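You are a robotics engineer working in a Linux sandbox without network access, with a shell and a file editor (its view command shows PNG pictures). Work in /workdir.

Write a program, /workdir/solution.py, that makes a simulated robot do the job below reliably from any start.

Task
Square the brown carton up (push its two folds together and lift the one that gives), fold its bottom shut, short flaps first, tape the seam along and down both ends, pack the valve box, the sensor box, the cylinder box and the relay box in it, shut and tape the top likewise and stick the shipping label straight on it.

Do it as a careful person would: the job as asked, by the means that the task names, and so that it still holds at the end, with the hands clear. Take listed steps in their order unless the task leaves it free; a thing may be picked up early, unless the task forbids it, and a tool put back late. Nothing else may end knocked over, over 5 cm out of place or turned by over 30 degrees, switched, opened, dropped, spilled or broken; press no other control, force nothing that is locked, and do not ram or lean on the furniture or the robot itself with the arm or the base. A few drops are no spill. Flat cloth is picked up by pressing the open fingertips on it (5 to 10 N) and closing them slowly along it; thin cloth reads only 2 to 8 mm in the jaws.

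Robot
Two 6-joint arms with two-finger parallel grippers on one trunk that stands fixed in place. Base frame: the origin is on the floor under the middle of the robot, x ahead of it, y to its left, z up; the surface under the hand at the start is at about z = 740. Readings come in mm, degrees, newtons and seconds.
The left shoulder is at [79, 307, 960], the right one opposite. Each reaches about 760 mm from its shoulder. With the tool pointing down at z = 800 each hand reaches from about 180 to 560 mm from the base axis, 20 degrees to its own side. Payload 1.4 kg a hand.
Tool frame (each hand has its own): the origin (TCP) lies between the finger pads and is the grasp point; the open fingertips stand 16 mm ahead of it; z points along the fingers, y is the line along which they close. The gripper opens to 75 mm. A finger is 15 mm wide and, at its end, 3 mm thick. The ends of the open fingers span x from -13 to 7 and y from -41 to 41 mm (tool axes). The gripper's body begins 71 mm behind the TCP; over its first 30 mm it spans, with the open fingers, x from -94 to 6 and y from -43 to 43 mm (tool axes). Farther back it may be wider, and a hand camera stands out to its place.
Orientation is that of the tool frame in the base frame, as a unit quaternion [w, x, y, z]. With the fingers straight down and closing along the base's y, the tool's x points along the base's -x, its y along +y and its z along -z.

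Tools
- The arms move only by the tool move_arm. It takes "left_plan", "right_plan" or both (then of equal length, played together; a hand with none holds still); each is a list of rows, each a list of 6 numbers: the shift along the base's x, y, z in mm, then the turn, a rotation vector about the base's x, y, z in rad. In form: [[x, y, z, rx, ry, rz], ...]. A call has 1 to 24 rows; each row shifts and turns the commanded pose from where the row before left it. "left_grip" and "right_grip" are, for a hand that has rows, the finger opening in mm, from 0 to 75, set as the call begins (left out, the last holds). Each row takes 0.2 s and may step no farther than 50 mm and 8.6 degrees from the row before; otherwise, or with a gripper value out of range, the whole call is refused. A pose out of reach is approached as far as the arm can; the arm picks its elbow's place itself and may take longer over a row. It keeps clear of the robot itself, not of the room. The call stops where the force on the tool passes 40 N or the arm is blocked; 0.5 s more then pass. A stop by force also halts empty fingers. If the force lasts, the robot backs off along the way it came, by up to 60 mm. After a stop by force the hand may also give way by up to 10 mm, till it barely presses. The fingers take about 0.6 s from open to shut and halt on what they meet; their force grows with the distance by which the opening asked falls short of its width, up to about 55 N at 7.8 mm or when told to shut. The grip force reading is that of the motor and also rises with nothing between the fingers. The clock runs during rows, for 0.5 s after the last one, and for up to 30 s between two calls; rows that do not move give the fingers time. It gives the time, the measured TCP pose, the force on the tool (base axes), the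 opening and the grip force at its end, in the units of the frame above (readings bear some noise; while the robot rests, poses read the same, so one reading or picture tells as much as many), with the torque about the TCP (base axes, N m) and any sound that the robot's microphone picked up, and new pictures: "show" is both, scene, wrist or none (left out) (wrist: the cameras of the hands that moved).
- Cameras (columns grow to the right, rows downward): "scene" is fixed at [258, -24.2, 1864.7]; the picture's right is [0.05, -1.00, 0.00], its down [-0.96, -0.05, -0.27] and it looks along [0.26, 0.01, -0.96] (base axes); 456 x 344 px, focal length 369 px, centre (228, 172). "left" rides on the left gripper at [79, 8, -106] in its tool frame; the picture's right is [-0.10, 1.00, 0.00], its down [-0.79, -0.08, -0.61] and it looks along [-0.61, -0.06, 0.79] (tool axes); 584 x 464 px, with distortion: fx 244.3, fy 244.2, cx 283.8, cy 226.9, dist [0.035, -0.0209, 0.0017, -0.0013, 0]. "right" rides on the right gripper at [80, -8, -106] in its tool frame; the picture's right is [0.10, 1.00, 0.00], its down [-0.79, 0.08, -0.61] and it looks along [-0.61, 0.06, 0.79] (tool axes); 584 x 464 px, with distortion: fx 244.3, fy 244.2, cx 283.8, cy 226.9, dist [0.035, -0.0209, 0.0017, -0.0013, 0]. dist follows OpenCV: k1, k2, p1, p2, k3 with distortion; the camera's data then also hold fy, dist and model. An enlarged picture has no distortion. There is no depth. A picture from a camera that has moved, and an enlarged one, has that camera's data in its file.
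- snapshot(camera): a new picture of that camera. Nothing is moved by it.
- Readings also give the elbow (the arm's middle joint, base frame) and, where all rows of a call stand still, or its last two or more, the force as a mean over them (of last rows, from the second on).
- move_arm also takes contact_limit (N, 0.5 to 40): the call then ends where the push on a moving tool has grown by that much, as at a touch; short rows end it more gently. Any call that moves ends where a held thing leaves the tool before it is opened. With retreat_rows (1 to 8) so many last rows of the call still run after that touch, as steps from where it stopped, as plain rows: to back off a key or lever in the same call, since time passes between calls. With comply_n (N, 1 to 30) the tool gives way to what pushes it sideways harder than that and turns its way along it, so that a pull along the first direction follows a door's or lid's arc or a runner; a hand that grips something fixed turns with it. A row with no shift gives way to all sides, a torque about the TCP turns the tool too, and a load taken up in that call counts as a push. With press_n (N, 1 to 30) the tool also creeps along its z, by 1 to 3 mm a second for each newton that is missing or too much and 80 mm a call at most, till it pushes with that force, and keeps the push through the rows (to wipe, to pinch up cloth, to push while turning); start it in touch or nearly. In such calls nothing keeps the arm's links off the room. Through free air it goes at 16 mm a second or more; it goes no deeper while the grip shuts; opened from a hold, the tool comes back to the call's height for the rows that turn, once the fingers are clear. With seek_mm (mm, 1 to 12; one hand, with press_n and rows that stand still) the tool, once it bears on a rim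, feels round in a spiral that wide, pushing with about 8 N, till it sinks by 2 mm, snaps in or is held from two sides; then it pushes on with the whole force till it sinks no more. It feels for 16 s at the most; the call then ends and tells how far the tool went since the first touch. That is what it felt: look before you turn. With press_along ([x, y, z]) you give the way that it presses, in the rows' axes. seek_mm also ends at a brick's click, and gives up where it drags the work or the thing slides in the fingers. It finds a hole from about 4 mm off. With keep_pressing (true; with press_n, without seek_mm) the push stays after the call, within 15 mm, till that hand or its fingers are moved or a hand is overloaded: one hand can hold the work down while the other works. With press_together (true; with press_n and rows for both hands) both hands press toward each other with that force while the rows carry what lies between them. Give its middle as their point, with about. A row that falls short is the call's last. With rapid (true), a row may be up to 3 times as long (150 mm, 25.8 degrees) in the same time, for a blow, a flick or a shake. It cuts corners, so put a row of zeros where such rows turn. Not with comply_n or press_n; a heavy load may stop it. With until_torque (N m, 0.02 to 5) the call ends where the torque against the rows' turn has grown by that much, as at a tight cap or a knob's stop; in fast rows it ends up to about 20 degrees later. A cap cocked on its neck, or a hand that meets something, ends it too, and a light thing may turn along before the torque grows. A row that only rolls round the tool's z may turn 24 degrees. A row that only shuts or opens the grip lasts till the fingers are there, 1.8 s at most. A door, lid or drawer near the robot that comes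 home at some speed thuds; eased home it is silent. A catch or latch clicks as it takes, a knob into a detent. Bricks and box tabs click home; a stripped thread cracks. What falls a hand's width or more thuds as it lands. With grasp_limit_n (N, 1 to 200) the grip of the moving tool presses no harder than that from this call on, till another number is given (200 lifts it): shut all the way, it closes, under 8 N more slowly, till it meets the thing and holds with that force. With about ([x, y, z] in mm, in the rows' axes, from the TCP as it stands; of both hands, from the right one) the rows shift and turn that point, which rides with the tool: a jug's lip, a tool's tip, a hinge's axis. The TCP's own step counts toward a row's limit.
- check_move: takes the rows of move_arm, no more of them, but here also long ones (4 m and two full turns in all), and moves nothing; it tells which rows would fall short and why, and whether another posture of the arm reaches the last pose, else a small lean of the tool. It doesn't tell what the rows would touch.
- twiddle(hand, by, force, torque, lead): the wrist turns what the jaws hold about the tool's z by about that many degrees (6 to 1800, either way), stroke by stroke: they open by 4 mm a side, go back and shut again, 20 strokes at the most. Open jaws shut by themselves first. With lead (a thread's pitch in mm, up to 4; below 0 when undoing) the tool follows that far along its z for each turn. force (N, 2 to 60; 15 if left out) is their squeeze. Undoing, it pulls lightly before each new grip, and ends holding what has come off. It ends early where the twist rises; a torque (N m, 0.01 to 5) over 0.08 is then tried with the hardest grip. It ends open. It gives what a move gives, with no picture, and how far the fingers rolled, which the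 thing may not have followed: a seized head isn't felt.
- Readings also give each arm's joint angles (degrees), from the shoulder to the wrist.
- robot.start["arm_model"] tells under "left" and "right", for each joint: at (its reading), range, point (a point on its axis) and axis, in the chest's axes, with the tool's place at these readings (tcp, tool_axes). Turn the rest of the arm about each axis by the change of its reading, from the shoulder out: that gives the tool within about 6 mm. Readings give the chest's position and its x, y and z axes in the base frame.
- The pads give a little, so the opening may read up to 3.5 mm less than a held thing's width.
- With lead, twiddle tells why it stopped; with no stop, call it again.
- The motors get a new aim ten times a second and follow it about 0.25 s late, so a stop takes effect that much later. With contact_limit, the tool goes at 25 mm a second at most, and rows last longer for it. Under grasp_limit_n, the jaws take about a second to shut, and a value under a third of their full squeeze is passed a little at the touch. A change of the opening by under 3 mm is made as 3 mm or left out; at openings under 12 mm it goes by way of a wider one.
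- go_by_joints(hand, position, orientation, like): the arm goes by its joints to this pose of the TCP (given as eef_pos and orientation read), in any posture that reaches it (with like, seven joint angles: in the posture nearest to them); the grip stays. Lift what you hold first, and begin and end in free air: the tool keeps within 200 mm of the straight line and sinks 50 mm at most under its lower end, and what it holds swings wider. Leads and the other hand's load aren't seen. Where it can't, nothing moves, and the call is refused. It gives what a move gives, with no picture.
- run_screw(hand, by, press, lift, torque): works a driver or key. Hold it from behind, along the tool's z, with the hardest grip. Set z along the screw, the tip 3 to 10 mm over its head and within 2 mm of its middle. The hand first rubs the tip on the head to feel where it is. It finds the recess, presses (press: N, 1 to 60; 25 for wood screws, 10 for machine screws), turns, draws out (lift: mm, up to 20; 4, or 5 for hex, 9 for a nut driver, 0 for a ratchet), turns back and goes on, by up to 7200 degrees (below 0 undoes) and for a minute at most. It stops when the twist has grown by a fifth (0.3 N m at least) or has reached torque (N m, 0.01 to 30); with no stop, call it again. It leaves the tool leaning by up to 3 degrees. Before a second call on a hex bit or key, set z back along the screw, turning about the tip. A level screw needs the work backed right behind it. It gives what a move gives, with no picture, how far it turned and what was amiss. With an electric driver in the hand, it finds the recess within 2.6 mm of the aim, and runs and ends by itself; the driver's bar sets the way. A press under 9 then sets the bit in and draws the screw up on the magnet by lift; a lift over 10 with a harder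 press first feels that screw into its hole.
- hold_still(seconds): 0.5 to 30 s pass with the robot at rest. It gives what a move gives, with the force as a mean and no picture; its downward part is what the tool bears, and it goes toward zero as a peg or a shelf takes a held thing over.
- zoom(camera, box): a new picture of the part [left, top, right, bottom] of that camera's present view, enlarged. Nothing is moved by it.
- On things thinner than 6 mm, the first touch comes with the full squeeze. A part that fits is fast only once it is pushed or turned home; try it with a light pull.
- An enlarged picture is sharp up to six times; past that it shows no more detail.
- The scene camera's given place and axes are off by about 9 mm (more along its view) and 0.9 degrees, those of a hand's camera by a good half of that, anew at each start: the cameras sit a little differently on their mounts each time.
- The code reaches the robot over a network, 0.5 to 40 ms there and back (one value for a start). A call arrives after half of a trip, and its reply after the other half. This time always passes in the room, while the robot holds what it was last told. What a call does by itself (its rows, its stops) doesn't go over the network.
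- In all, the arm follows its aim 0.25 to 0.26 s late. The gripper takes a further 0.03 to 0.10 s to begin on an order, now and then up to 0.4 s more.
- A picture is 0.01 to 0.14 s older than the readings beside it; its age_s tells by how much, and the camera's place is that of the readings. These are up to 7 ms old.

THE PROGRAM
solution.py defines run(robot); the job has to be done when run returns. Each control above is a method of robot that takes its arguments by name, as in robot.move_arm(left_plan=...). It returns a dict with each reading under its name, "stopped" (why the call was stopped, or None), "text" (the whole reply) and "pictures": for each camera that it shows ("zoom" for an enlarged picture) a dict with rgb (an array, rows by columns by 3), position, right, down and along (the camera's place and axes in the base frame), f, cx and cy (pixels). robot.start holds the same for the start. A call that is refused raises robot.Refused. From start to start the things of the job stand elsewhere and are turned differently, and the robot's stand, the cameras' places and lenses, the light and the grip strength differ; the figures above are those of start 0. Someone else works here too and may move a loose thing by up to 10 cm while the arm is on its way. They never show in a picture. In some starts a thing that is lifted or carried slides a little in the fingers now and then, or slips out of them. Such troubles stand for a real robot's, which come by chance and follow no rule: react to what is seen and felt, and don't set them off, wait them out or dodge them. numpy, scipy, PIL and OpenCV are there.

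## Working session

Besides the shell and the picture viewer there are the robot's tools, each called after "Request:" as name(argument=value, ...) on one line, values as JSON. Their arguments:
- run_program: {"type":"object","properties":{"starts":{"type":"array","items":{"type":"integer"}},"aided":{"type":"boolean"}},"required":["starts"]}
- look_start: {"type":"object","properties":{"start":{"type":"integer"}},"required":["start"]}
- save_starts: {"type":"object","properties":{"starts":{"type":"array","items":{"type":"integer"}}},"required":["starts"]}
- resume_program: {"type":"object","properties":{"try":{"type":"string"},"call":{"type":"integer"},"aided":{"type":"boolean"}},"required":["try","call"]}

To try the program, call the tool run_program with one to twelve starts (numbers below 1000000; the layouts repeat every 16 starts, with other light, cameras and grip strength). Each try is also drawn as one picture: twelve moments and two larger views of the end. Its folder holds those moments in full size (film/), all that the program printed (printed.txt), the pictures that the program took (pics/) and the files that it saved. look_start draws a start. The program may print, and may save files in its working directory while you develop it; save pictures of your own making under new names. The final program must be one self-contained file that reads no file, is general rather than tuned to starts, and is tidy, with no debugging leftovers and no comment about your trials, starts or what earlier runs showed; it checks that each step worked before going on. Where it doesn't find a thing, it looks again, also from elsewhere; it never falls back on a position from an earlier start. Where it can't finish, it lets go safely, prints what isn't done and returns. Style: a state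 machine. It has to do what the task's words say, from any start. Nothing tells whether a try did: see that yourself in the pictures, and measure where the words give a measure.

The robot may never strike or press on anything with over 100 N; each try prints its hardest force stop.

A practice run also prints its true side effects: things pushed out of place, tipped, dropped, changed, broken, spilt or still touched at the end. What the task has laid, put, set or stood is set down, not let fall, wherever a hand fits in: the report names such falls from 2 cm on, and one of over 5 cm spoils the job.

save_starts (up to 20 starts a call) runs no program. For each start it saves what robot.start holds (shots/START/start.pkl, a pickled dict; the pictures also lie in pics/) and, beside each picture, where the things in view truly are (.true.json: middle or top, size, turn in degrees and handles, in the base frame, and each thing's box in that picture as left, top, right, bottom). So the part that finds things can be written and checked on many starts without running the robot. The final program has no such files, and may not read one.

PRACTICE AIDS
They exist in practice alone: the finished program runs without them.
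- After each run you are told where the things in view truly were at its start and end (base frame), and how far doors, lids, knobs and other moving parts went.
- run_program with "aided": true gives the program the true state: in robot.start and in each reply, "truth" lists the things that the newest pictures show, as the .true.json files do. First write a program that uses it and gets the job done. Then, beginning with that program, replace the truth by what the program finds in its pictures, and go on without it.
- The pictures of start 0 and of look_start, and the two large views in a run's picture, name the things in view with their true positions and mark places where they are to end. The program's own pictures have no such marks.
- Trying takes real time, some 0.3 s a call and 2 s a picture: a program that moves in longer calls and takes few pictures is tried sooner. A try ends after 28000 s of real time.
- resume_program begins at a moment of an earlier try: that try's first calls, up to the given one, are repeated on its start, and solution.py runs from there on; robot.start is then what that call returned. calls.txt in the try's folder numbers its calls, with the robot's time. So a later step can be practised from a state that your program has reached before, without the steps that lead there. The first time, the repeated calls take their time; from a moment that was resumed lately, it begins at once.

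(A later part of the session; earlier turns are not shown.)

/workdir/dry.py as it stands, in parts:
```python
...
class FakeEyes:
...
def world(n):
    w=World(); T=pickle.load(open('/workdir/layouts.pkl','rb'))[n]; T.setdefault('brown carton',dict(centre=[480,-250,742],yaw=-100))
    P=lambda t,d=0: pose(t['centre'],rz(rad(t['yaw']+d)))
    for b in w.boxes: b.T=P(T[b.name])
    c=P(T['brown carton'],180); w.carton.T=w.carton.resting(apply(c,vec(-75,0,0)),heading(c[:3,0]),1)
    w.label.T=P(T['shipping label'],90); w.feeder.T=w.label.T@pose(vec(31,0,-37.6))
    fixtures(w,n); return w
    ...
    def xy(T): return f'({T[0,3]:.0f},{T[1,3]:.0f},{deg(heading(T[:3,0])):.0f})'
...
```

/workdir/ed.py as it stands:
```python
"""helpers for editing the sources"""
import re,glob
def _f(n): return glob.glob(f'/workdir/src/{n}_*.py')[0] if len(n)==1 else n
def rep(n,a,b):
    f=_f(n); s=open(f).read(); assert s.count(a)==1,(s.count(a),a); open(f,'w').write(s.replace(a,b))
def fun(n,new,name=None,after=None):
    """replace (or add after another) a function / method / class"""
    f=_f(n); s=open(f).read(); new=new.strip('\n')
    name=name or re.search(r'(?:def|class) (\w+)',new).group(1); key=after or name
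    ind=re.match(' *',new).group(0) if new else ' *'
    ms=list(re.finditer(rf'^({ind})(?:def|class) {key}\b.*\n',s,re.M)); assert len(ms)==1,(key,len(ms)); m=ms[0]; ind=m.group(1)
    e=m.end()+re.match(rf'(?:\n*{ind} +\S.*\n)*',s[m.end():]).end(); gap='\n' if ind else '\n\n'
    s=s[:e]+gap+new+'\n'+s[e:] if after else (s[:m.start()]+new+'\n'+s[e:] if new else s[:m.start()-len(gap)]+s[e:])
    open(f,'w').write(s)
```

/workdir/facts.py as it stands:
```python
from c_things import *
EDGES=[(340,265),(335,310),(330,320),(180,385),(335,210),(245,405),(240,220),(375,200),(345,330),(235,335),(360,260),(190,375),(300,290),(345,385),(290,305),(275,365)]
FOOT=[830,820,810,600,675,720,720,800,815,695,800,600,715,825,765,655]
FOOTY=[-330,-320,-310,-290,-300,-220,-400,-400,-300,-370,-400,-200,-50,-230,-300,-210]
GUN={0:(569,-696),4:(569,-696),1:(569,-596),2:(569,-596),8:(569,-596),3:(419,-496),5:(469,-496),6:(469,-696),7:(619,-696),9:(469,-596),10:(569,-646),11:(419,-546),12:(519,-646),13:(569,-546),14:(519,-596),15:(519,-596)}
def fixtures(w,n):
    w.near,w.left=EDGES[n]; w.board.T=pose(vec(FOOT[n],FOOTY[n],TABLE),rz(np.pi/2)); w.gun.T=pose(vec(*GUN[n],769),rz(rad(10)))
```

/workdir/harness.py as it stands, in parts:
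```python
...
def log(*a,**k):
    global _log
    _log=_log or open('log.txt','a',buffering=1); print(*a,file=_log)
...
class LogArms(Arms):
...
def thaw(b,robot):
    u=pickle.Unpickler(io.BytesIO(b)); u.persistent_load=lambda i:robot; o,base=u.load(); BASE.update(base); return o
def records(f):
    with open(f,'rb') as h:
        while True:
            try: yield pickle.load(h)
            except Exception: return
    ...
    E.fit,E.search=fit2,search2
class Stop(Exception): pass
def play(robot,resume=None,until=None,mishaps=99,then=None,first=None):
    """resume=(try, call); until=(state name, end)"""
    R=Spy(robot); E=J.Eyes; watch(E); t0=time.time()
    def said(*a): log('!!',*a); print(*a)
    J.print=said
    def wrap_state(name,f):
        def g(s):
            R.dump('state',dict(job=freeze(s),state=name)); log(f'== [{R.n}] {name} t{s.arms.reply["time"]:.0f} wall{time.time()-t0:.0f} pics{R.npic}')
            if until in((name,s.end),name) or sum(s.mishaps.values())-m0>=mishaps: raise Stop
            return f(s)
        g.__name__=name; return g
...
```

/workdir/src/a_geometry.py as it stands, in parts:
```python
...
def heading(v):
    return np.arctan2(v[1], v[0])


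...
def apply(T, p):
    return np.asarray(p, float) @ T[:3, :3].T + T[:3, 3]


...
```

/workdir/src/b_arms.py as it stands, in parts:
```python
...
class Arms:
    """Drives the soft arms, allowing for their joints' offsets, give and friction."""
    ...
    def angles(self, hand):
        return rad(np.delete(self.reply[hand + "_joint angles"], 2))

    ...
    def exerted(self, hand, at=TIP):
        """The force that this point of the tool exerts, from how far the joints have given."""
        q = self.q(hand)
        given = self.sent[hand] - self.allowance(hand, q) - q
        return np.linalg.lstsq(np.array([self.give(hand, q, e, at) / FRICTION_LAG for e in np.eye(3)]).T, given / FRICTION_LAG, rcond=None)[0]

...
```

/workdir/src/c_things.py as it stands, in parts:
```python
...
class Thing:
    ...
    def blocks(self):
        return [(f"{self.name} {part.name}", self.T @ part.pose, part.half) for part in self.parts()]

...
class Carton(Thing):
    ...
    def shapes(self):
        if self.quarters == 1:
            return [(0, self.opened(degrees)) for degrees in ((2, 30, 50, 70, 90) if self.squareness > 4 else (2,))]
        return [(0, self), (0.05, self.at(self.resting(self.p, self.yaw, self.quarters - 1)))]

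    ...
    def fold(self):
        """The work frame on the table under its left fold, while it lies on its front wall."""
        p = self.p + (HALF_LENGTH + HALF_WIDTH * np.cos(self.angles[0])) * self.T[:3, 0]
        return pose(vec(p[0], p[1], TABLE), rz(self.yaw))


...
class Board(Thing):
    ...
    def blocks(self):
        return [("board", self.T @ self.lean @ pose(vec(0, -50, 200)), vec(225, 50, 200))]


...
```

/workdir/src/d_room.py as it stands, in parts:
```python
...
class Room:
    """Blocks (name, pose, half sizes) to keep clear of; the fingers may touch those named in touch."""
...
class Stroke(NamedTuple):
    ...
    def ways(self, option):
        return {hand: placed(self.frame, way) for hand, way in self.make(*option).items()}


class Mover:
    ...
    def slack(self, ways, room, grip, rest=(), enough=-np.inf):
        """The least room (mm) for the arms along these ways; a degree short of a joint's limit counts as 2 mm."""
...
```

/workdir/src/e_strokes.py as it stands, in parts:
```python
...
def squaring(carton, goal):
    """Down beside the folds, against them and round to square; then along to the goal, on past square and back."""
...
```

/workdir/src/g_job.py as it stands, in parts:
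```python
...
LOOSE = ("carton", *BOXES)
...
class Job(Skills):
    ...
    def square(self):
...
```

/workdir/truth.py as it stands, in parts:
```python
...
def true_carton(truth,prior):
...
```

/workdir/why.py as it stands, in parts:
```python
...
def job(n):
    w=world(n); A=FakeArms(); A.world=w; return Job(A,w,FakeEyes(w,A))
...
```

Request:
run_program(starts=[1,9], aided=true)

```text
start 1: the program ran to its end; ended at 289 s after 170 calls; force stops 0; side effects: none; picture: runs/054_start1/film.png
truly, at the start (base frame, mm): brown carton middle [520.0, -205.0, 742.0], turned -90.0 degrees; valve box middle [457.0, 202.0, 758.0], turned -145.0 degrees; brown carton inside top [475.0, -205.0, 818.0], turned -90.0 degrees; sensor box middle [409.0, 15.0, 754.0], turned -85.0 degrees; cylinder box middle [610.0, 170.0, 756.0], turned 90.0 degrees; relay box middle [574.0, -47.0, 757.0], turned 66.0 degrees; shipping label middle [665.0, 10.0, 815.0], turned -90.0 degrees; brown carton front bottom flap middle [431.0, -205.0, 742.0], turned to 0.0 degrees (shut 90.0, open 0.0); brown carton back bottom flap middle [431.0, -355.0, 751.0], turned to 0.0 degrees (shut 90.0, open 0.0); brown carton left bottom flap middle [435.0, -170.0, 748.0], turned to 0.0 degrees (shut 90.0, open 0.0); brown carton back wall middle [520.0, -355.0, 751.0], turned to 178.0 degrees (shut 90.0, open 0.0); brown carton left wall middle [520.0, -170.0, 748.0], turned to 2.0 degrees (shut 90.0, open 0.0); brown carton front top flap middle [609.0, -205.0, 742.0], turned to 0.0 degrees (shut 90.0, open 0.0); brown carton left top flap middle [605.0, -170.0, 748.0], turned to 0.0 degrees (shut 90.0, open 0.0); brown carton back top flap middle [609.0, -355.0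, 751.0], turned to 0.0 degrees (shut 90.0, open 0.0)
truly, at the end (base frame, mm): brown carton middle [471.0, -137.0, 742.0], turned -87.0 degrees; valve box middle [506.0, 215.0, 758.0], turned -144.0 degrees; brown carton inside top [426.0, -139.0, 818.0], turned -87.0 degrees; sensor box middle [485.0, 109.0, 754.0], turned -119.0 degrees; cylinder box middle [610.0, 170.0, 756.0], turned 90.0 degrees; relay box middle [546.0, 87.0, 757.0], turned 31.0 degrees; shipping label middle [665.0, 10.0, 815.0], turned -90.0 degrees; brown carton right bottom flap middle [395.0, -324.0, 762.0], turned to -0.7 degrees (shut 90.0, open 0.0); brown carton back bottom flap middle [389.0, -285.0, 787.0], turned to 0.2 degrees (shut 90.0, open 0.0)
truly, parts that move: brown carton front bottom flap turns from 90 (shut) to 0 (open) degrees: 0 at the start, 0 to 0.8 on the way, 0.5 at the end; brown carton back bottom flap turns from 90 (shut) to 0 (open) degrees: 0 at the start, 0 to 0.2 on the way, 0.2 at the end; brown carton left bottom flap turns from 90 (shut) to 0 (open) degrees: 0 at the start, 0 to 0 on the way, -0 at the end; brown carton back wall turns from 90 (shut) to 0 (open) degrees: 178 at the start, 113.9 to 178 on the way, 164 at the end; brown carton left wall turns from 90 (shut) to 0 (open) degrees: 2 at the start, 2 to 66.1 on the way, 16 at the end; brown carton front top flap turns from 90 (shut) to 0 (open) degrees: 0 at the start, 0 to 0.5 on the way, 0.2 at the end; brown carton left top flap turns from 90 (shut) to 0 (open) degrees: 0 at the start, 0 to 0 on the way, 0 at the end; brown carton back top flap turns from 90 (shut) to 0 (open) degrees: 0 at the start, 0 to 0.2 on the way, 0.2 at the end
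not done: carton squared, bottom shut, bottom taped, boxes packed, top shut, top taped, tape gun put back, label stuck on

start 9: the program ran to its end; ended at 133 s after 89 calls; force stops 0; side effects: none; picture: runs/054_start9/film.png
truly, at the start (base frame, mm): brown carton middle [477.0, -153.0, 742.0], turned -82.0 degrees; valve box middle [434.0, 100.0, 758.0], turned -24.0 degrees; brown carton inside top [433.0, -159.0, 818.0], turned -82.0 degrees; sensor box middle [338.0, -15.0, 754.0], turned 172.0 degrees; cylinder box middle [312.0, 83.0, 756.0], turned 41.0 degrees; relay box middle [551.0, 118.0, 757.0], turned -96.0 degrees; shipping label middle [624.0, 10.0, 815.0], turned -102.0 degrees; brown carton front bottom flap middle [389.0, -165.0, 742.0], turned to 0.0 degrees (shut 90.0, open 0.0); brown carton left bottom flap middle [388.0, -130.0, 748.0], turned to 0.0 degrees (shut 90.0, open 0.0); brown carton back bottom flap middle [410.0, -314.0, 751.0], turned to 0.0 degrees (shut 90.0, open 0.0); brown carton left wall middle [472.0, -118.0, 748.0], turned to 2.0 degrees (shut 90.0, open 0.0); brown carton back wall middle [498.0, -302.0, 751.0], turned to 178.0 degrees (shut 90.0, open 0.0); brown carton front top flap middle [565.0, -141.0, 742.0], turned to 0.0 degrees (shut 90.0, open 0.0); brown carton left top flap middle [556.0, -107.0, 748.0], turned to 0.0 degrees (shut 90.0, open 0.0); brown carton back top flap middle [586.0, -289.0, 751.0], turned to 0.0 degrees (shut 90.0, open 0.0); label feeder middle [655.0, 3.0, 777.0], turned -102.0 degrees
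truly, at the end (base frame, mm): brown carton middle [435.0, -182.0, 742.0], turned -86.0 degrees; valve box middle [461.0, 103.0, 758.0], turned -60.0 degrees; brown carton inside top [390.0, -184.0, 818.0], turned -86.0 degrees; sensor box middle [277.0, 165.0, 754.0], turned 60.0 degrees; cylinder box middle [312.0, 83.0, 756.0], turned 41.0 degrees; relay box middle [551.0, 118.0, 757.0], turned -96.0 degrees; shipping label middle [624.0, 10.0, 815.0], turned -102.0 degrees; brown carton right bottom flap middle [362.0, -372.0, 744.0], turned to 0.0 degrees (shut 90.0, open 0.0); brown carton back bottom flap middle [356.0, -337.0, 751.0], turned to 0.0 degrees (shut 90.0, open 0.0); red tape gun middle [469.0, -596.0, 769.0], turned 10.0 degrees
truly, parts that move: brown carton front bottom flap turns from 90 (shut) to 0 (open) degrees: 0 at the start, 0 to 0.1 on the way, 0.1 at the end; brown carton left bottom flap turns from 90 (shut) to 0 (open) degrees: 0 at the start, 0 to 0 on the way, 0 at the end; brown carton back bottom flap turns from 90 (shut) to 0 (open) degrees: 0 at the start, 0 to 0 on the way, 0 at the end; brown carton left wall turns from 90 (shut) to 0 (open) degrees: 2 at the start, 2 to 2 on the way, 2 at the end; brown carton back wall turns from 90 (shut) to 0 (open) degrees: 178 at the start, 178 to 178 on the way, 178 at the end; brown carton front top flap turns from 90 (shut) to 0 (open) degrees: 0 at the start, 0 to 0.1 on the way, 0.1 at the end; brown carton left top flap turns from 90 (shut) to 0 (open) degrees: 0 at the start, 0 to 0 on the way, 0 at the end; brown carton back top flap turns from 90 (shut) to 0 (open) degrees: 0 at the start, 0 to 0 on the way, 0 at the end
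not done: carton squared, bottom shut, bottom taped, boxes packed, top shut, top taped, tape gun put back, label stuck on
```

```bash
cd /workdir && cat > lg <<'EOF'
#!/bin/bash
# lg run [from-call to-call]: compact log
awk -v a=${2:-0} -v b=${3:-99999} '{ if (match($0,/\[[0-9]+\] /)) n=substr($0,RSTART+1,RLENGTH-3)+0; if (n>=a && n<=b) print }' /workdir/runs/$1/log.txt | sed 's/  */ /g; s/\[ /[/g; s/\. / /g; s/\.\]/]/g; s/ \]/]/g; s/-0\([] ]\)/0\1/g'
EOF
chmod +x lg; ./lg 054_start1 | grep -v 'park t\|approach t\|back_off t' | cut -c1-210 | head -120
```

```text
== [0] survey t0 wall0 pics0
 search carton 0.78 (516,-298,746) y90 roll90 sq2 
 search feeder 0.72 (700,-10,777) y-2
 search valve box 0.61 (462,188,758) y40
 search cylinder box 1.05 (612,152,756) y90
 search sensor box 0.60 (408,2,754) y90
 search relay box 0.73 (576,-64,757) y60
 [2] look cpu1.7 carton (518,-285,746) y89 roll90 sq2 err [-1.5 -4.7 0.1] [0.3 0 -0.5] 660/663; feeder (699,5,777) y0 err ? 150/180; valve box (459,200,758) y36 err [2.1 -1.9 -0.2] [0.1 0 0.8] 105/105; cylinder
 search board 0.90 (813,-311,740) y90
 search tape gun 0.39 (564,-594,769) y6
 [3] look cpu0.3 tape gun (565,-603,769) y9 err ? 187/187;
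== [3] make_room t2 wall6 pics2
 [6] look l cpu0.2 sensor box (410,14,754) y94 err [1.1 -1.1 -0.1] [0 0 -1.3] 44/44;
 [7] settle t8 L lag[0 0 -1] F[0 0 0] g68.0 
 [8] take t10 L lag[3 -2 2] F[0 0 1] g68.0 
 [9] grip t12 L lag[1 -3 5] F[0 -1 3] g35.6 
 [10] take t13 L lag[-2 1 -1] F[0 0 0] g35.6 
 [11] set_down t15 L lag[1 0 2] F[0 0 1] g35.6 
 [12] set_down t17 L lag[3 -1 3] F[0 0 0] g35.6 
 [13] let_go t18 L lag[3 -1 5] F[0 0 2] g55.4 
 [14] set_down t19 L lag[0 1 2] F[0 0 1] g55.4 
== [14] make_room t19 wall21 pics4
 refuted valve box 9/87
 search valve box 0.61 (510,218,758) y36
 [17] look r cpu0.5 relay box (578,-53,757) y66 err [3.8 -5.7 -0.2] [0 0 -0.5] 38/38;
 [18] settle t24 R lag[0 1 0] F[0 0 0] g72.0 
 [19] take t26 R lag[-1 1 -1] F[0 1 -1] g72.0 
 [20] grip t28 R lag[1 2 6] F[0 0 0] g39.5 
 [21] take t29 R lag[-1 2 2] F[0 0 0] g39.5 
 [22] set_down t32 R lag[-4 -5 -8] F[1 0 -1] g39.5 
 [23] set_down t33 R lag[0 0 1] F[0 0 -1] g39.5 
 [24] let_go t34 R lag[2 0 4] F[0 0 1] g59.4 
 [25] set_down t36 R lag[0 -2 3] F[0 0 0] g59.4 
== [25] make_room t36 wall35 pics6
== [25] slide t36 wall35 pics6
 [28] look r cpu0.2 carton (519,-287,747) y89 roll90 sq2 err [-1.5 -7.4 0.4] [-0.1 0.1 -0.8] 330/330;
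 [29] settle t39 R lag[0 0 1] F[0 0 0] g75.0 
 [30] slide t44 R lag[-3 -2 -2] F[0 0 -1] g75.0 | (459,-251,746) y92 roll90 sq2 
 [32] look cpu0.1 carton (457,-257,746) y92 roll90 sq2 err [-2 -6.2 0.5] [0 -0.4 -0.8] 352/352;
== [32] slide t46 wall43 pics9
== [32] square t46 wall43 pics9
 [36] look lr cpu0.4 carton (458,-257,746) y92 roll90 sq2 err [-1.9 -6 0.2] [-0.1 0.1 -0.8] 402/423;
 [37] settle t51 L lag[2 -2 2] F[0 0 -1] g0.0 R lag[-3 -3 1] F[0 -1 0] g0.0 
 [38] feel_for_folds t53 L lag[1 -2 0] F[1 -1 -4] g0.0 R lag[5 -4 1] F[0 0 -4] g0.0 
 [39] feel_for_folds t53 R lag[5 -4 4] F[0 0 1] g0.0 
 [40] feel_for_folds t55 L lag[2 2 -1] F[0 -4 -6] g0.0 R lag[6 0 3] F[1 4 -1] g0.0 | (460,-238,747) y92 roll90 sq2 
 [42] square t61 L lag[2 0 5] F[0 -2 2] g0.0 R lag[7 -7 0] F[0 2 0] g0.0 | (457,-195,834) y92 roll89 sq59 
 [44] square t68 L lag[1 -1 2] F[0 0 0] g0.0 R lag[3 0 0] F[0 0 0] g0.0 | (445,-213,762) y90 roll90 sq14 
 search carton 0.64 (446,-215,746) y92 roll90 sq2 
 [46] look cpu1.0 carton (444,-221,746) y89 roll90 sq2 err [-0.9 -7.9 -15.1] [0 -0.4 -0.8] 355/355;
== [46] square t70 wall67 pics13
 refuted carton 262/462
 search carton 0.65 (444,-226,746) y89 roll90 sq2 
 [50] look lr cpu1.1 carton (444,-216,747) y88 roll90 sq2 err [-1.5 -3.2 -14.6] [0.2 0.1 -1.5] 267/453;
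 [51] settle t76 L lag[1 1 0] F[0 1 0] g0.0 R lag[-1 1 2] F[0 0 1] g0.0 
 [52] feel_for_folds t78 L lag[2 0 2] F[0 1 -3] g0.0 R lag[3 0 3] F[0 0 -2] g0.0 | (445,-213,761) y89 roll90 sq14 
 [53] feel_for_folds t78 R lag[5 -1 3] F[1 0 1] g0.0 | (445,-212,761) y89 roll90 sq14 
 [54] feel_for_folds t80 L lag[3 4 -1] F[0 -2 -4] g0.0 R lag[-1 8 -3] F[1 5 -3] g0.0 | (447,-198,763) y90 roll90 sq15 
 [56] square t86 L lag[4 4 6] F[-1 0 3] g0.0 R lag[4 -9 0] F[0 1 1] g0.0 | (452,-160,840) y88 roll90 sq54 
 [58] square t93 L lag[3 1 4] F[-1 3 3] g0.0 R lag[1 -1 -1] F[0 -1 1] g0.0 | (475,-212,761) y91 roll90 sq14 
 search carton 0.67 (482,-215,746) y92 roll90 sq2 
 [60] look cpu1.1 carton (473,-221,746) y91 roll90 sq2 err [-2.4 -8.8 -14.8] [-0.2 -0.3 -0.9] 346/359;
== [60] square t96 wall95 pics17
 [64] look lr cpu0.4 carton (474,-219,746) y90 roll90 sq2 err [-1.6 -6.6 -15] [-0.2 0.2 -1.6] 283/442;
 [65] settle t101 L lag[1 0 0] F[0 0 0] g0.0 R lag[1 0 3] F[-1 0 2] g0.0 
 [66] feel_for_folds t102 L lag[3 -2 2] F[0 0 -4] g0.0 R lag[5 -1 4] F[0 0 -3] g0.0 
 [67] feel_for_folds t103 R lag[6 0 5] F[0 0 1] g0.0 
 [68] feel_for_folds t104 L lag[2 4 -2] F[0 -3 -5] g0.0 R lag[-1 11 -4] F[1 6 -4] g0.0 | (478,-198,764) y92 roll90 sq16 
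 [70] square t110 L lag[6 2 7] F[0 -2 3] g0.0 R lag[4 -6 -1] F[1 3 -2] g0.0 | (484,-158,841) y88 roll92 sq55 
 [72] square t117 L lag[3 -1 3] F[0 1 1] g0.0 R lag[1 0 -2] F[1 0 0] g0.0 | (484,-202,761) y93 roll90 sq14 
 search carton 0.69 (482,-215,746) y92 roll90 sq2 
 [74] look cpu0.9 carton (483,-210,746) y93 roll90 sq2 err [-0.8 -8.3 -15.2] [-0.1 0.1 -0.6] 360/361;
== [74] square t120 wall116 pics21
 [78] look lr cpu0.4 carton (483,-209,746) y92 roll90 sq2 err [-0.8 -7 -15.2] [-0.2 0.2 -1.5] 279/427;
 [79] settle t125 L lag[2 2 0] F[0 1 0] g0.0 R lag[5 0 5] F[0 0 2] g0.0 
 [80] feel_for_folds t127 L lag[2 -1 3] F[0 0 -4] g0.0 R lag[6 0 4] F[0 0 -3] g0.0 
 [81] feel_for_folds t128 R lag[6 0 4] F[0 0 1] g0.0 
 [82] feel_for_folds t129 L lag[2 3 -1] F[1 -4 -5] g0.0 R lag[2 11 -2] F[1 6 -4] g0.0 | (485,-189,764) y93 roll90 sq15 
 [84] square t135 L lag[3 3 5] F[0 -2 2] g0.0 R lag[5 -6 0] F[0 3 -2] g0.0 | (493,-148,841) y90 roll91 sq56 
 [86] square t142 L lag[1 2 1] F[0 1 0] g0.0 R lag[2 -1 1] F[0 0 1] g0.0 | (485,-212,762) y94 roll90 sq14 
 search carton 0.76 (481,-217,781) y92 roll90 sq30 
 [88] look cpu0.9 carton (482,-218,764) y93 roll90 sq16 err [-3.1 -6.5 2] [0.3 0.1 -0.8] 327/327;
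== [88] square t145 wall141 pics25
 [92] look lr cpu0.4 carton (483,-219,760) y93 roll90 sq13 err [-1.5 -7.6 -1.6] [-0.3 -0.1 -1] 420/431;
 [93] settle t150 L lag[2 -1 2] F[0 0 0] g0.0 R lag[5 -2 5] F[0 0 1] g0.0 
 [94] feel_for_folds t151 L lag[2 -1 1] F[1 -1 -4] g0.0 R lag[4 -2 3] F[0 0 1] g0.0 
 [95] feel_for_folds t152 R lag[4 -2 4] F[0 0 1] g0.0 
 [96] feel_for_folds t153 L lag[3 2 0] F[1 -4 -6] g0.0 R lag[6 2 4] F[1 4 -1] g0.0 | (485,-200,763) y93 roll90 sq15 
 [97] square t157 L lag[4 1 8] F[0 -3 2] g0.0 R lag[6 -6 5] F[0 2 0] g0.0 | (482,-158,833) y93 roll90 sq61 
 [99] square t164 L lag[3 -2 4] F[0 0 0] g0.0 R lag[2 -2 3] F[0 -1 1] g0.0 | (447,-214,763) y91 roll90 sq15 
 search carton 0.69 (446,-227,746) y92 roll90 sq2 
 [101] look cpu0.9 carton (446,-222,746) y90 roll90 sq2 err [-1.3 -9 -17.2] [-0.4 -0.1 -0.9] 353/354;
== [101] square t167 wall161 pics29
 [105] look lr cpu0.4 carton (446,-220,747) y89 roll90 sq2 err [-1.4 -6.4 -16.4] [0 -0.1 -1.5] 300/444;
 [106] settle t172 L lag[1 1 0] F[0 0 0] g0.0 R lag[2 1 2] F[0 0 1] g0.0 
 [107] feel_for_folds t174 L lag[1 -1 2] F[0 0 -4] g0.0 R lag[4 -1 4] F[-1 0 -1] g0.0 | (448,-213,762) y89 roll90 sq14 
 [108] feel_for_folds t174 R lag[5 -1 5] F[-1 0 3] g0.0 | (448,-212,762) y89 roll90 sq14 
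 [109] feel_for_folds t176 L lag[2 2 0] F[0 -4 -6] g0.0 R lag[-1 11 -3] F[0 6 -2] g0.0 | (451,-199,765) y90 roll90 sq17 
 [111] square t182 L lag[4 2 6] F[0 -2 1] g0.0 R lag[6 -8 2] F[0 1 1] g0.0 | (454,-160,838) y88 roll90 sq55 
 [113] square t189 L lag[1 0 3] F[0 0 0] g0.0 R lag[0 1 0] F[0 0 1] g0.0 | (480,-206,764) y94 roll90 sq15 
 search carton 0.76 (482,-215,746) y92 roll90 sq2 
 [115] look cpu1.1 carton (479,-214,746) y93 roll90 sq2 err [-1.4 -9.1 -17.6] [-0.2 0.3 -0.6] 346/354;
== [115] square t192 wall184 pics33
 [119] look lr cpu0.4 carton (480,-213,746) y92 roll90 sq2 err [-0.6 -7.7 -17.5] [-0.2 0.2 -1.4] 279/427;
 [120] settle t197 L lag[-3 2 -3] F[0 0 0] g0.0 R lag[1 0 4] F[0 0 1] g0.0 
 [121] feel_for_folds t198 L lag[-1 1 2] F[0 0 -4] g0.0 R lag[3 0 4] F[0 0 -2] g0.0 | (480,-205,762) y93 roll90 sq15 
 [122] feel_for_folds t199 R lag[3 1 4] F[0 0 1] g0.0 
 [123] feel_for_folds t200 L lag[1 4 -1] F[0 -3 -4] g0.0 R lag[-6 10 -5] F[1 5 -3] g0.0 | (481,-194,765) y93 roll90 sq16 
 [125] square t207 L lag[1 5 1] F[0 -1 2] g0.0 R lag[1 -6 -1] F[0 2 0] g0.0 | (485,-155,839) y90 roll90 sq55 
 [127] square t214 L lag[-1 2 2] F[0 1 1] g0.0 R lag[-2 0 -2] F[0 0 0] g0.0 | (475,-208,763) y93 roll90 sq15 
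 search carton 0.67 (470,-215,746) y92 roll90 sq2 
 [129] look cpu1.1 carton (472,-217,746) y92 roll90 sq2 err [-2.5 -8.8 -17.7] [-0.1 0.4 -0.9] 341/351;
== [129] square t216 wall213 pics37
 [133] look lr cpu0.4 carton (474,-216,746) y92 roll90 sq2 err [-1.3 -7.9 -17.2] [0 0 -1.3] 280/428;
 [134] settle t222 L lag[1 -1 2] F[0 0 0] g0.0 R lag[-1 1 0] F[0 0 1] g0.0 
 [135] feel_for_folds t224 L lag[0 -1 2] F[0 -1 -5] g0.0 R lag[5 -1 5] F[0 0 -2] g0.0 | (475,-207,762) y93 roll90 sq15 
 [136] feel_for_folds t224 R lag[5 0 5] F[0 0 2] g0.0 | (475,-207,762) y92 roll90 sq15 
 [137] feel_for_folds t226 L lag[2 4 -1] F[0 -3 -5] g0.0 R lag[0 13 -3] F[1 6 -4] g0.0 | (477,-195,766) y93 roll90 sq17 
 [139] square t232 L lag[5 2 10] F[-1 -1 3] g0.0 R lag[4 -6 2] F[0 2 0] g0.0 | (481,-154,836) y90 roll91 sq57 
 [141] square t239 L lag[1 0 5] F[0 1 1] g0.0 R lag[0 0 1] F[0 0 1] g0.0 | (476,-204,764) y92 roll90 sq16 
```

```bash
cd /workdir && ./lg 054_start9 | grep -v 'park t\|approach t\|back_off t\|search' | cut -c1-210 | tail -42
```

```text
 [32] look cpu0.1 carton (451,-247,746) y95 roll90 sq2 err [2.9 3.6 -0.3] [0.2 0.1 0] 356/356;
== [32] slide t46 wall48 pics9
 [35] look r cpu0.2 carton (451,-246,746) y95 roll90 sq2 err [2.9 4.6 -0.2] [0 0 -0.1] 258/295;
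 [36] settle t50 R lag[3 1 2] F[0 0 1] g75.0 
 [37] slide t54 R lag[-2 0 0] F[0 0 0] g75.0 | (441,-256,746) y94 roll90 sq2 
 [39] look cpu0.1 carton (444,-252,746) y94 roll90 sq2 err [3.5 3.7 0.2] [0 -0.4 -0.1] 357/357;
== [39] slide t56 wall59 pics12
 [42] look r cpu0.3 carton (443,-251,746) y94 roll90 sq2 err [2.9 4.6 -0.2] [0.1 0 0] 255/297;
 [43] slide t63 R lag[0 0 0] F[0 0 1] g75.0 | (440,-256,746) y94 roll90 sq2 
 [45] look cpu0.1 carton (444,-252,746) y94 roll90 sq2 err [3.4 3.7 0.2] [0 -0.4 0] 360/360;
== [45] slide t66 wall70 pics15
 [48] look r cpu0.2 carton (443,-251,746) y94 roll90 sq2 err [2.8 4.5 -0.4] [0.1 0 0] 254/295;
 [49] slide t72 R lag[-2 0 1] F[0 0 0] g75.0 
 [51] look cpu0.1 carton (443,-252,746) y94 roll90 sq2 err [3.4 3.7 -0.3] [0.3 0.1 0.1] 360/360;
== [51] slide t75 wall79 pics18
 [54] look r cpu0.2 carton (443,-252,746) y94 roll90 sq2 err [2.8 4.4 -0.3] [0.1 0.1 -0.1] 254/295;
 [55] slide t82 R lag[-1 0 1] F[0 0 1] g75.0 
 [57] look cpu0.1 carton (443,-252,746) y94 roll90 sq2 err [3.4 3.7 -0.3] [0.3 0.1 0.1] 357/357;
== [57] slide t84 wall88 pics21
 [60] look r cpu0.2 carton (443,-252,746) y94 roll90 sq2 err [2.6 4.3 -0.3] [0.1 0.1 -0.1] 253/299;
 [61] slide t91 R lag[-2 0 1] F[0 0 0] g75.0 
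 [63] look cpu0.1 carton (443,-252,746) y94 roll90 sq2 err [3.2 3.8 -0.3] [0.3 0.1 0] 363/363;
== [63] slide t94 wall96 pics24
 [66] look r cpu0.2 carton (442,-252,746) y94 roll90 sq2 err [2.3 4.4 -0.3] [0.1 0 -0.1] 253/297;
 [67] slide t100 R lag[-1 0 1] F[0 0 1] g75.0 
 [69] look cpu0.1 carton (443,-252,746) y94 roll90 sq2 err [3.1 3.8 -0.3] [0.3 0.1 0] 361/361;
== [69] slide t103 wall104 pics27
 [72] look r cpu0.2 carton (442,-252,746) y94 roll90 sq2 err [2.3 4.4 -0.2] [0.1 0.1 -0.1] 253/300;
 [73] settle t107 R lag[3 -1 0] F[0 0 1] g75.0 
 [74] slide t111 R lag[-1 -1 2] F[0 0 2] g75.0 
 [76] look cpu0.1 carton (443,-252,746) y94 roll90 sq2 err [3 3.7 -0.3] [0.3 0.1 0] 361/361;
== [76] slide t113 wall112 pics30
 [79] look r cpu0.2 carton (442,-252,746) y94 roll90 sq2 err [2.2 4.4 -0.3] [0.1 0.1 -0.1] 253/300;
 [80] slide t120 R lag[-1 0 0] F[0 0 0] g75.0 
 [82] look cpu0.1 carton (443,-252,746) y94 roll90 sq2 err [2.8 3.7 -0.3] [0.3 0.1 0] 361/361;
== [82] slide t122 wall119 pics33
 [85] look r cpu0.2 carton (442,-252,746) y94 roll90 sq2 err [2 4.3 -0.2] [0.2 0.1 -0.1] 252/301;
 [86] settle t126 R lag[1 -1 0] F[0 0 0] g75.0 
 [87] slide t130 R lag[-3 1 -1] F[0 0 0] g75.0 
 [89] look cpu0.1 carton (442,-253,746) y94 roll90 sq2 err [2.6 4 -0.5] [0.4 0.3 0.1] 362/362;
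!! not done: carton squared, bottom shut, bottom taped, boxes packed, top shut, top taped, tape gun put back, label stuck on
== [89] end t133 wall127 pics36
```

```bash
cd /workdir && export OMP_NUM_THREADS=1 && python3 - <<'EOF'
from ed import *
rep('c','((2, 30, 50, 70, 90) if','((14, 30, 45, 60, 75, 90) if')
rep('harness.py','class Stop(Exception): pass','''class Stop(Exception): pass
def frozen(run,call,kind='state',robot=None):
    d=[d for k,n,d in records(glob.glob(f'/workdir/runs/{run}/rec.pkl')[0]) if k==kind and n<=call][-1]; return thaw(d['job'],robot)
def stepwise(job,say,rows=2):
    """from now on plays a few rows at a time and logs say()"""
    A=job.arms
    def play(s,paths,*a,**k):
        n=max(map(len,paths.values()))
        if k.get('rapid'): return Arms.play(s,paths,*a,**k)
        for i in range(0,n,rows): Arms.play(s,{h:p[i:i+rows] or p[-1:] for h,p in paths.items()},*a,**k); log(f'   [{s.robot.n}]',say())
    LogArms.play=play''')
EOF
cat > solution.py <<'EOF'
import sys; sys.path.insert(0,'/workdir')
from harness import *
def first(job):
    A=job.arms; F=inv(job.carton.fold())
    def say():
        c=true_carton(A.robot.truth,job.carton)
        if not c: return '?'
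        a=c.angles[0]; d=vec(HALF_LENGTH+HALF_WIDTH*np.cos(a),-HALF_WIDTH*np.sin(a),0); W=F@c.T
        return f"sq{c.squareness:.0f} roll{deg(np.arctan2(c.T[2,1],c.T[2,2])):.0f} L{apply(W,d).round()} tip{apply(F@A.now('left'),vec(7,-3,16)).round()} F{(F[:3,:3]@A.exerted('left')).round()}  R0{apply(W,d-220*AHEAD).round()} R1{apply(W,-d).round()} tip{apply(F@A.now('right'),vec(7,3,16)).round()} F{(F[:3,:3]@A.exerted('right')).round()} {job.chosen}"
    stepwise(job,say); job.square(); raise Stop
def run(robot): play(robot,resume=('054_start1',32),first=first)
EOF
cat > t.py <<'EOF'
from harness import *
j=frozen('054_start9',45); xy=lambda T:(T[:2,3].round(),round(deg(heading(T[:3,0]))))
print(xy(j.carton.fold()),xy(j.flat_spot),xy(j.open_spot),BASE)
s=squaring(j.carton,j.open_spot)
for ign in ((),LOOSE):
    room=Room(j.world.blocks(),s.touch,s.ignore+ign); print([round(j.mover.slack(s.ways(o[1:]),room,s.grip)) for o in s.options])
print([say(b) for b in j.world.boxes])
EOF
python3 t.py; cat why.py
```

```text
(array([431., -67.]), 94) (array([435., -70.]), 92) (array([435., -70.]), 92) {'left': array([ 55.2, 301.3, 961.8]), 'right': array([  55.6, -296.8,  962.1])}
[1, 1, 1, 1, 0, 0, 0, 0, -8, -8, -8, -8, 1, 1, 1, 1, 0, 0, 0, 0, -8, -8, -8, -8]
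[7, 21, 21, 21, 7, 23, 23, 23, 5, 5, 5, 5, 7, 21, 21, 21, 7, 23, 23, 23, 5, 5, 5, 5]
['(464,109,757) y120', '(314,88,756) y41', '(279,170,754) y60', '(554,124,757) y84']
from dry import *
def why(j,stroke,option,ignore=(),rest=()):
    room=Room(j.world.blocks(),stroke.touch,stroke.ignore+ignore); ways=stroke.ways(option); out=[]
    for k in range(max(map(len,ways.values()))):
        both=[]; row=[]
        for h,w in ways.items():
            q,m=ik(h,w[min(k,len(w)-1)].pose); b=arm_balls(h,q,stroke.grip.get(h,j.arms.opening(h))); both.append(b)
            g=block_gaps(room.poses,room.halves,b); g[room.touched,:2*len(FINGER)]=np.inf
            i,n=np.unravel_index(g.argmin(),g.shape); row.append(f'{h} m{deg(m):.0f} q{deg(q)} {room.names[i]}#{n} {g.min():.0f}')
        if len(both)+len(rest)==2: row.append(f'arms {ball_gap(*both,*rest)-10:.0f}')
        print(k,' | '.join(row))
def slacks(j,stroke,ignore=(),rest=(),n=12):
    room=Room(j.world.blocks(),stroke.touch,stroke.ignore+ignore)
    r=sorted(((j.mover.slack(stroke.ways(o[1:]),room,stroke.grip,rest),k) for k,o in enumerate(stroke.options)),reverse=True)
    print(stroke.what,[(round(s),[o for o in stroke.options[k][1:] if np.ndim(o)==0]) for s,k in r[:n]])
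    return stroke.options[r[0][1]][1:]
def job(n):
    w=world(n); A=FakeArms(); A.world=w; return Job(A,w,FakeEyes(w,A))
if __name__=='__main__':
    old=Mover.choose; watch=sys.argv[2:]
    def choose(s,stroke,rest=()):
        class j: world=s.world; arms=s.arms; mover=s
        try:
            o=old(s,stroke,rest)
            if any(w in stroke.what for w in watch): slacks(j,stroke,rest=rest); why(j,stroke,o,rest=rest)
            return o
        except Trouble:
            if stroke.options: o=slacks(j,stroke,rest=rest); why(j,stroke,o,rest=rest)
            raise
    Mover.choose=choose
    j=go(int(sys.argv[1]),True)
    import topview; topview.sheet([topview.draw(j.world,j.zone() if j.flat_spot is not None else [],S=.8)],1)
```

Request:
resume_program(try="054_start1", call=32, aided=true)

```text
start 1: the program ran to its end; ended at 85 s after 41 calls; force stops 0; side effects: none; picture: runs/055_start1/film.png
truly, at the start (base frame, mm): brown carton middle [520.0, -205.0, 742.0], turned -90.0 degrees; valve box middle [457.0, 202.0, 758.0], turned -145.0 degrees; brown carton inside top [475.0, -205.0, 818.0], turned -90.0 degrees; sensor box middle [409.0, 15.0, 754.0], turned -85.0 degrees; cylinder box middle [610.0, 170.0, 756.0], turned 90.0 degrees; relay box middle [574.0, -47.0, 757.0], turned 66.0 degrees; shipping label middle [665.0, 10.0, 815.0], turned -90.0 degrees; brown carton front bottom flap middle [431.0, -205.0, 742.0], turned to 0.0 degrees (shut 90.0, open 0.0); brown carton back bottom flap middle [431.0, -355.0, 751.0], turned to 0.0 degrees (shut 90.0, open 0.0); brown carton left bottom flap middle [435.0, -170.0, 748.0], turned to 0.0 degrees (shut 90.0, open 0.0); brown carton back wall middle [520.0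, -355.0, 751.0], turned to 178.0 degrees (shut 90.0, open 0.0); brown carton left wall middle [520.0, -170.0, 748.0], turned to 2.0 degrees (shut 90.0, open 0.0); brown carton front top flap middle [609.0, -205.0, 742.0], turned to 0.0 degrees (shut 90.0, open 0.0); brown carton left top flap middle [605.0, -170.0, 748.0], turned to 0.0 degrees (shut 90.0, open 0.0); brown carton back top flap middle [609.0, -355.0, 751.0], turned to 0.0 degrees (shut 90.0, open 0.0)
truly, at the end (base frame, mm): brown carton middle [433.0, -134.0, 742.0], turned -92.0 degrees; valve box middle [506.0, 215.0, 758.0], turned -144.0 degrees; brown carton inside top [388.0, -132.0, 818.0], turned -92.0 degrees; sensor box middle [485.0, 109.0, 754.0], turned -119.0 degrees; cylinder box middle [610.0, 170.0, 756.0], turned 90.0 degrees; relay box middle [546.0, 87.0, 757.0], turned 31.0 degrees; shipping label middle [665.0, 10.0, 815.0], turned -90.0 degrees; brown carton right bottom flap middle [340.0, -314.0, 760.0], turned to -0.1 degrees (shut 90.0, open 0.0); brown carton back bottom flap middle [338.0, -276.0, 782.0], turned to 0.0 degrees (shut 90.0, open 0.0)
truly, parts that move: brown carton front bottom flap turns from 90 (shut) to 0 (open) degrees: 0 at the start, 0 to 1.3 on the way, 1 at the end; brown carton back bottom flap turns from 90 (shut) to 0 (open) degrees: 0 at the start, 0 to 0 on the way, 0 at the end; brown carton left bottom flap turns from 90 (shut) to 0 (open) degrees: 0 at the start, 0 to 0 on the way, 0 at the end; brown carton back wall turns from 90 (shut) to 0 (open) degrees: 178 at the start, 116.8 to 178 on the way, 165.8 at the end; brown carton left wall turns from 90 (shut) to 0 (open) degrees: 2 at the start, 2 to 63.2 on the way, 14.2 at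 the end; brown carton front top flap turns from 90 (shut) to 0 (open) degrees: 0 at the start, 0 to 0.1 on the way, 0.1 at the end; brown carton left top flap turns from 90 (shut) to 0 (open) degrees: 0 at the start, 0 to 0 on the way, 0 at the end; brown carton back top flap turns from 90 (shut) to 0 (open) degrees: 0 at the start, 0 to 0 on the way, 0 at the end
```

```bash
cd /workdir && ./lg 055_start1 | cut -c1-200
```

```text
== [32] square t46 wall0 pics0
 [36] look lr cpu0.4 carton (457,-257,746) y92 roll90 sq2 err [-2 -6 0.2] [-0.1 0.1 -0.8] 401/420;
 [37] sq2 roll90 L[6 0 4] tip[16 2 31] F[0 0 0] R0[-214 -3 4] R1[-364 -5 9] tip[-382 -4 35] F[0 1 0] ['right', 0, 0, 90]
 [38] sq2 roll90 L[6 0 4] tip[15 2 19] F[0 0 0] R0[-214 -3 4] R1[-364 -5 9] tip[-380 1 18] F[0 0 0] [38, 26, 42, 22]
 [39] sq2 roll90 L[6 0 4] tip[14 0 5] F[-1 -1 -1] R0[-214 -3 4] R1[-364 -5 9] tip[-380 2 1] F[0 0 0] [38, 26, 42, 22]
 [40] sq2 roll90 L[6 0 4] tip[14 0 2] F[0 0 -4] R0[-214 -3 4] R1[-364 -5 9] tip[-380 2 1] F[0 0 -3] [38, 26, 42, 22]
 [41] sq2 roll90 L[6 0 4] tip[15 0 3] F[0 0 -4] R0[-214 -3 4] R1[-364 -5 9] tip[-379 4 5] F[-1 0 0] [38, 26, 42, 22]
 [42] sq2 roll90 L[15 0 4] tip[12 2 3] F[-1 0 -4] R0[-205 -3 4] R1[-355 -5 9] tip[-360 5 4] F[1 0 1] [38, 26, 42, 22]
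 [43] sq2 roll90 L[18 -2 4] tip[12 2 3] F[-4 -1 -5] R0[-202 -3 4] R1[-352 -5 9] tip[-355 5 4] F[4 -1 -1] [38, 26, 42, 22]
 [44] sq2 roll90 L[18 -2 4] tip[11 3 4] F[-8 -1 -4] R0[-202 -3 4] R1[-352 -4 9] tip[-354 7 4] F[9 0 1] [38, 26, 42, 22]
 [45] sq3 roll90 L[18 -2 4] tip[7 4 6] F[-15 0 -3] R0[-202 -3 4] R1[-352 -4 10] tip[-349 8 4] F[17 0 1] [38, 26, 42, 22]
 [46] sq7 roll90 L[19 -2 4] tip[6 3 7] F[-21 0 -3] R0[-201 -4 4] R1[-350 -4 23] tip[-345 7 16] F[23 -1 -2] [38, 26, 42, 22]
 [47] sq11 roll90 L[19 -3 4] tip[7 3 6] F[-18 0 -4] R0[-201 -3 4] R1[-349 -3 31] tip[-345 9 24] F[19 -1 -3] [38, 26, 42, 22]
 [48] sq16 roll90 L[19 -4 4] tip[9 2 5] F[-12 0 -5] R0[-201 -3 4] R1[-346 -2 45] tip[-345 10 39] F[12 -1 0] [38, 26, 42, 22]
 [49] sq21 roll90 L[19 -4 4] tip[10 1 5] F[-9 0 -5] R0[-201 -2 4] R1[-341 -1 58] tip[-342 11 52] F[9 -1 0] [38, 26, 42, 22]
 [50] sq27 roll90 L[19 -4 4] tip[11 1 4] F[-7 0 -5] R0[-201 -1 4] R1[-335 0 71] tip[-337 11 67] F[7 -1 1] [38, 26, 42, 22]
 [51] sq34 roll90 L[20 -6 4] tip[12 -2 4] F[-6 0 -6] R0[-200 -2 4] R1[-325 0 87] tip[-327 11 83] F[6 -1 -1] [38, 26, 42, 22]
 [52] sq41 roll90 L[20 -6 4] tip[13 -2 5] F[-5 0 -5] R0[-200 -4 4] R1[-313 -2 102] tip[-316 9 97] F[5 -1 -1] [38, 26, 42, 22]
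 [53] sq49 roll90 L[20 -7 4] tip[13 -2 6] F[-5 0 -4] R0[-200 -8 4] R1[-299 -8 117] tip[-302 4 112] F[5 -1 -2] [38, 26, 42, 22]
 [54] sq58 roll90 L[20 -7 5] tip[13 -2 6] F[-4 0 -2] R0[-200 -8 4] R1[-280 -8 131] tip[-282 3 124] F[3 0 -1] [38, 26, 42, 22]
 [55] sq63 roll89 L[19 -6 5] tip[13 -1 6] F[-4 1 0] R0[-201 -7 12] R1[-264 -6 148] tip[-262 4 130] F[3 0 0] [38, 26, 42, 22]
 [56] sq59 roll89 L[15 -2 10] tip[9 1 12] F[-2 1 3] R0[-203 -4 36] R1[-265 -3 173] tip[-253 5 133] F[3 0 -2] [38, 26, 42, 22]
 [57] sq48 roll87 L[12 0 10] tip[5 4 11] F[-3 0 1] R0[-198 0 76] R1[-261 5 212] tip[-232 4 139] F[3 -1 -1] [38, 26, 42, 22]
 [58] sq52 roll88 L[19 1 5] tip[13 5 5] F[-4 0 1] R0[-191 2 72] R1[-243 7 213] tip[-218 4 134] F[5 -1 -2] [38, 26, 42, 22]
 [59] sq43 roll87 L[18 3 7] tip[12 7 7] F[-4 0 1] R0[-179 4 106] R1[-230 10 247] tip[-194 3 133] F[4 0 -2] [38, 26, 42, 22]
 [60] sq34 roll85 L[18 5 8] tip[13 9 9] F[-4 -1 1] R0[-163 5 134] R1[-218 13 273] tip[-166 5 131] F[2 0 -1] [38, 26, 42, 22]
 [61] sq32 roll77 L[9 5 20] tip[7 7 20] F[-1 0 1] R0[-160 29 159] R1[-207 54 299] tip[-144 8 120] F[1 0 -1] [38, 26, 42, 22]
 [62] sq30 roll77 L[14 6 18] tip[12 9 18] F[-1 0 1] R0[-147 32 165] R1[-191 57 306] tip[-125 8 107] F[1 0 -1] [38, 26, 42, 22]
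 [63] sq28 roll77 L[19 6 18] tip[12 6 17] F[-1 0 0] R0[-145 29 163] R1[-195 52 303] tip[-126 9 108] F[0 -1 0] [38, 26, 42, 22]
 [64] sq27 roll77 L[17 5 20] tip[9 3 19] F[-1 0 0] R0[-158 28 152] R1[-221 52 285] tip[-154 6 121] F[1 0 -1] [38, 26, 42, 22]
 [65] sq27 roll79 L[19 6 19] tip[9 2 15] F[0 0 0] R0[-163 25 141] R1[-235 46 271] tip[-179 3 136] F[0 0 0] [38, 26, 42, 22]
 [66] sq27 roll80 L[18 8 18] tip[7 3 14] F[-1 0 0] R0[-172 25 129] R1[-251 45 254] tip[-206 2 137] F[0 0 0] [38, 26, 42, 22]
 [67] sq27 roll79 L[15 8 19] tip[6 3 14] F[-1 0 -1] R0[-180 26 118] R1[-267 47 239] tip[-234 3 139] F[1 -1 -1] [38, 26, 42, 22]
 [68] sq28 roll90 L[11 10 3] tip[5 2 14] F[-2 -1 -2] R0[-186 34 97] R1[-275 45 217] tip[-262 -1 139] F[1 0 -1] [38, 26, 42, 22]
 [69] sq28 roll90 L[13 10 3] tip[7 2 14] F[-1 0 -1] R0[-194 32 75] R1[-296 42 184] tip[-289 2 131] F[1 0 0] [38, 26, 42, 22]
 [70] sq28 roll90 L[48 14 3] tip[18 3 34] F[-1 0 0] R0[-172 29 13] R1[-300 38 90] tip[-300 3 150] F[1 0 0] [38, 26, 42, 22]
 [71] sq14 roll90 L[48 14 4] tip[25 3 44] F[-2 -1 -1] R0[-171 29 3] R1[-316 39 40] tip[-305 3 162] F[1 0 0] [38, 26, 42, 22]
 search carton 0.73 (422,-213,762) y87 roll90 sq14 
 [73] look cpu1.2 carton (428,-213,762) y87 roll90 sq14 err [-2.2 -5.6 -0.2] [0.3 0.1 -0.8] 329/329;
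== [73] end t85 wall49 pics4
```

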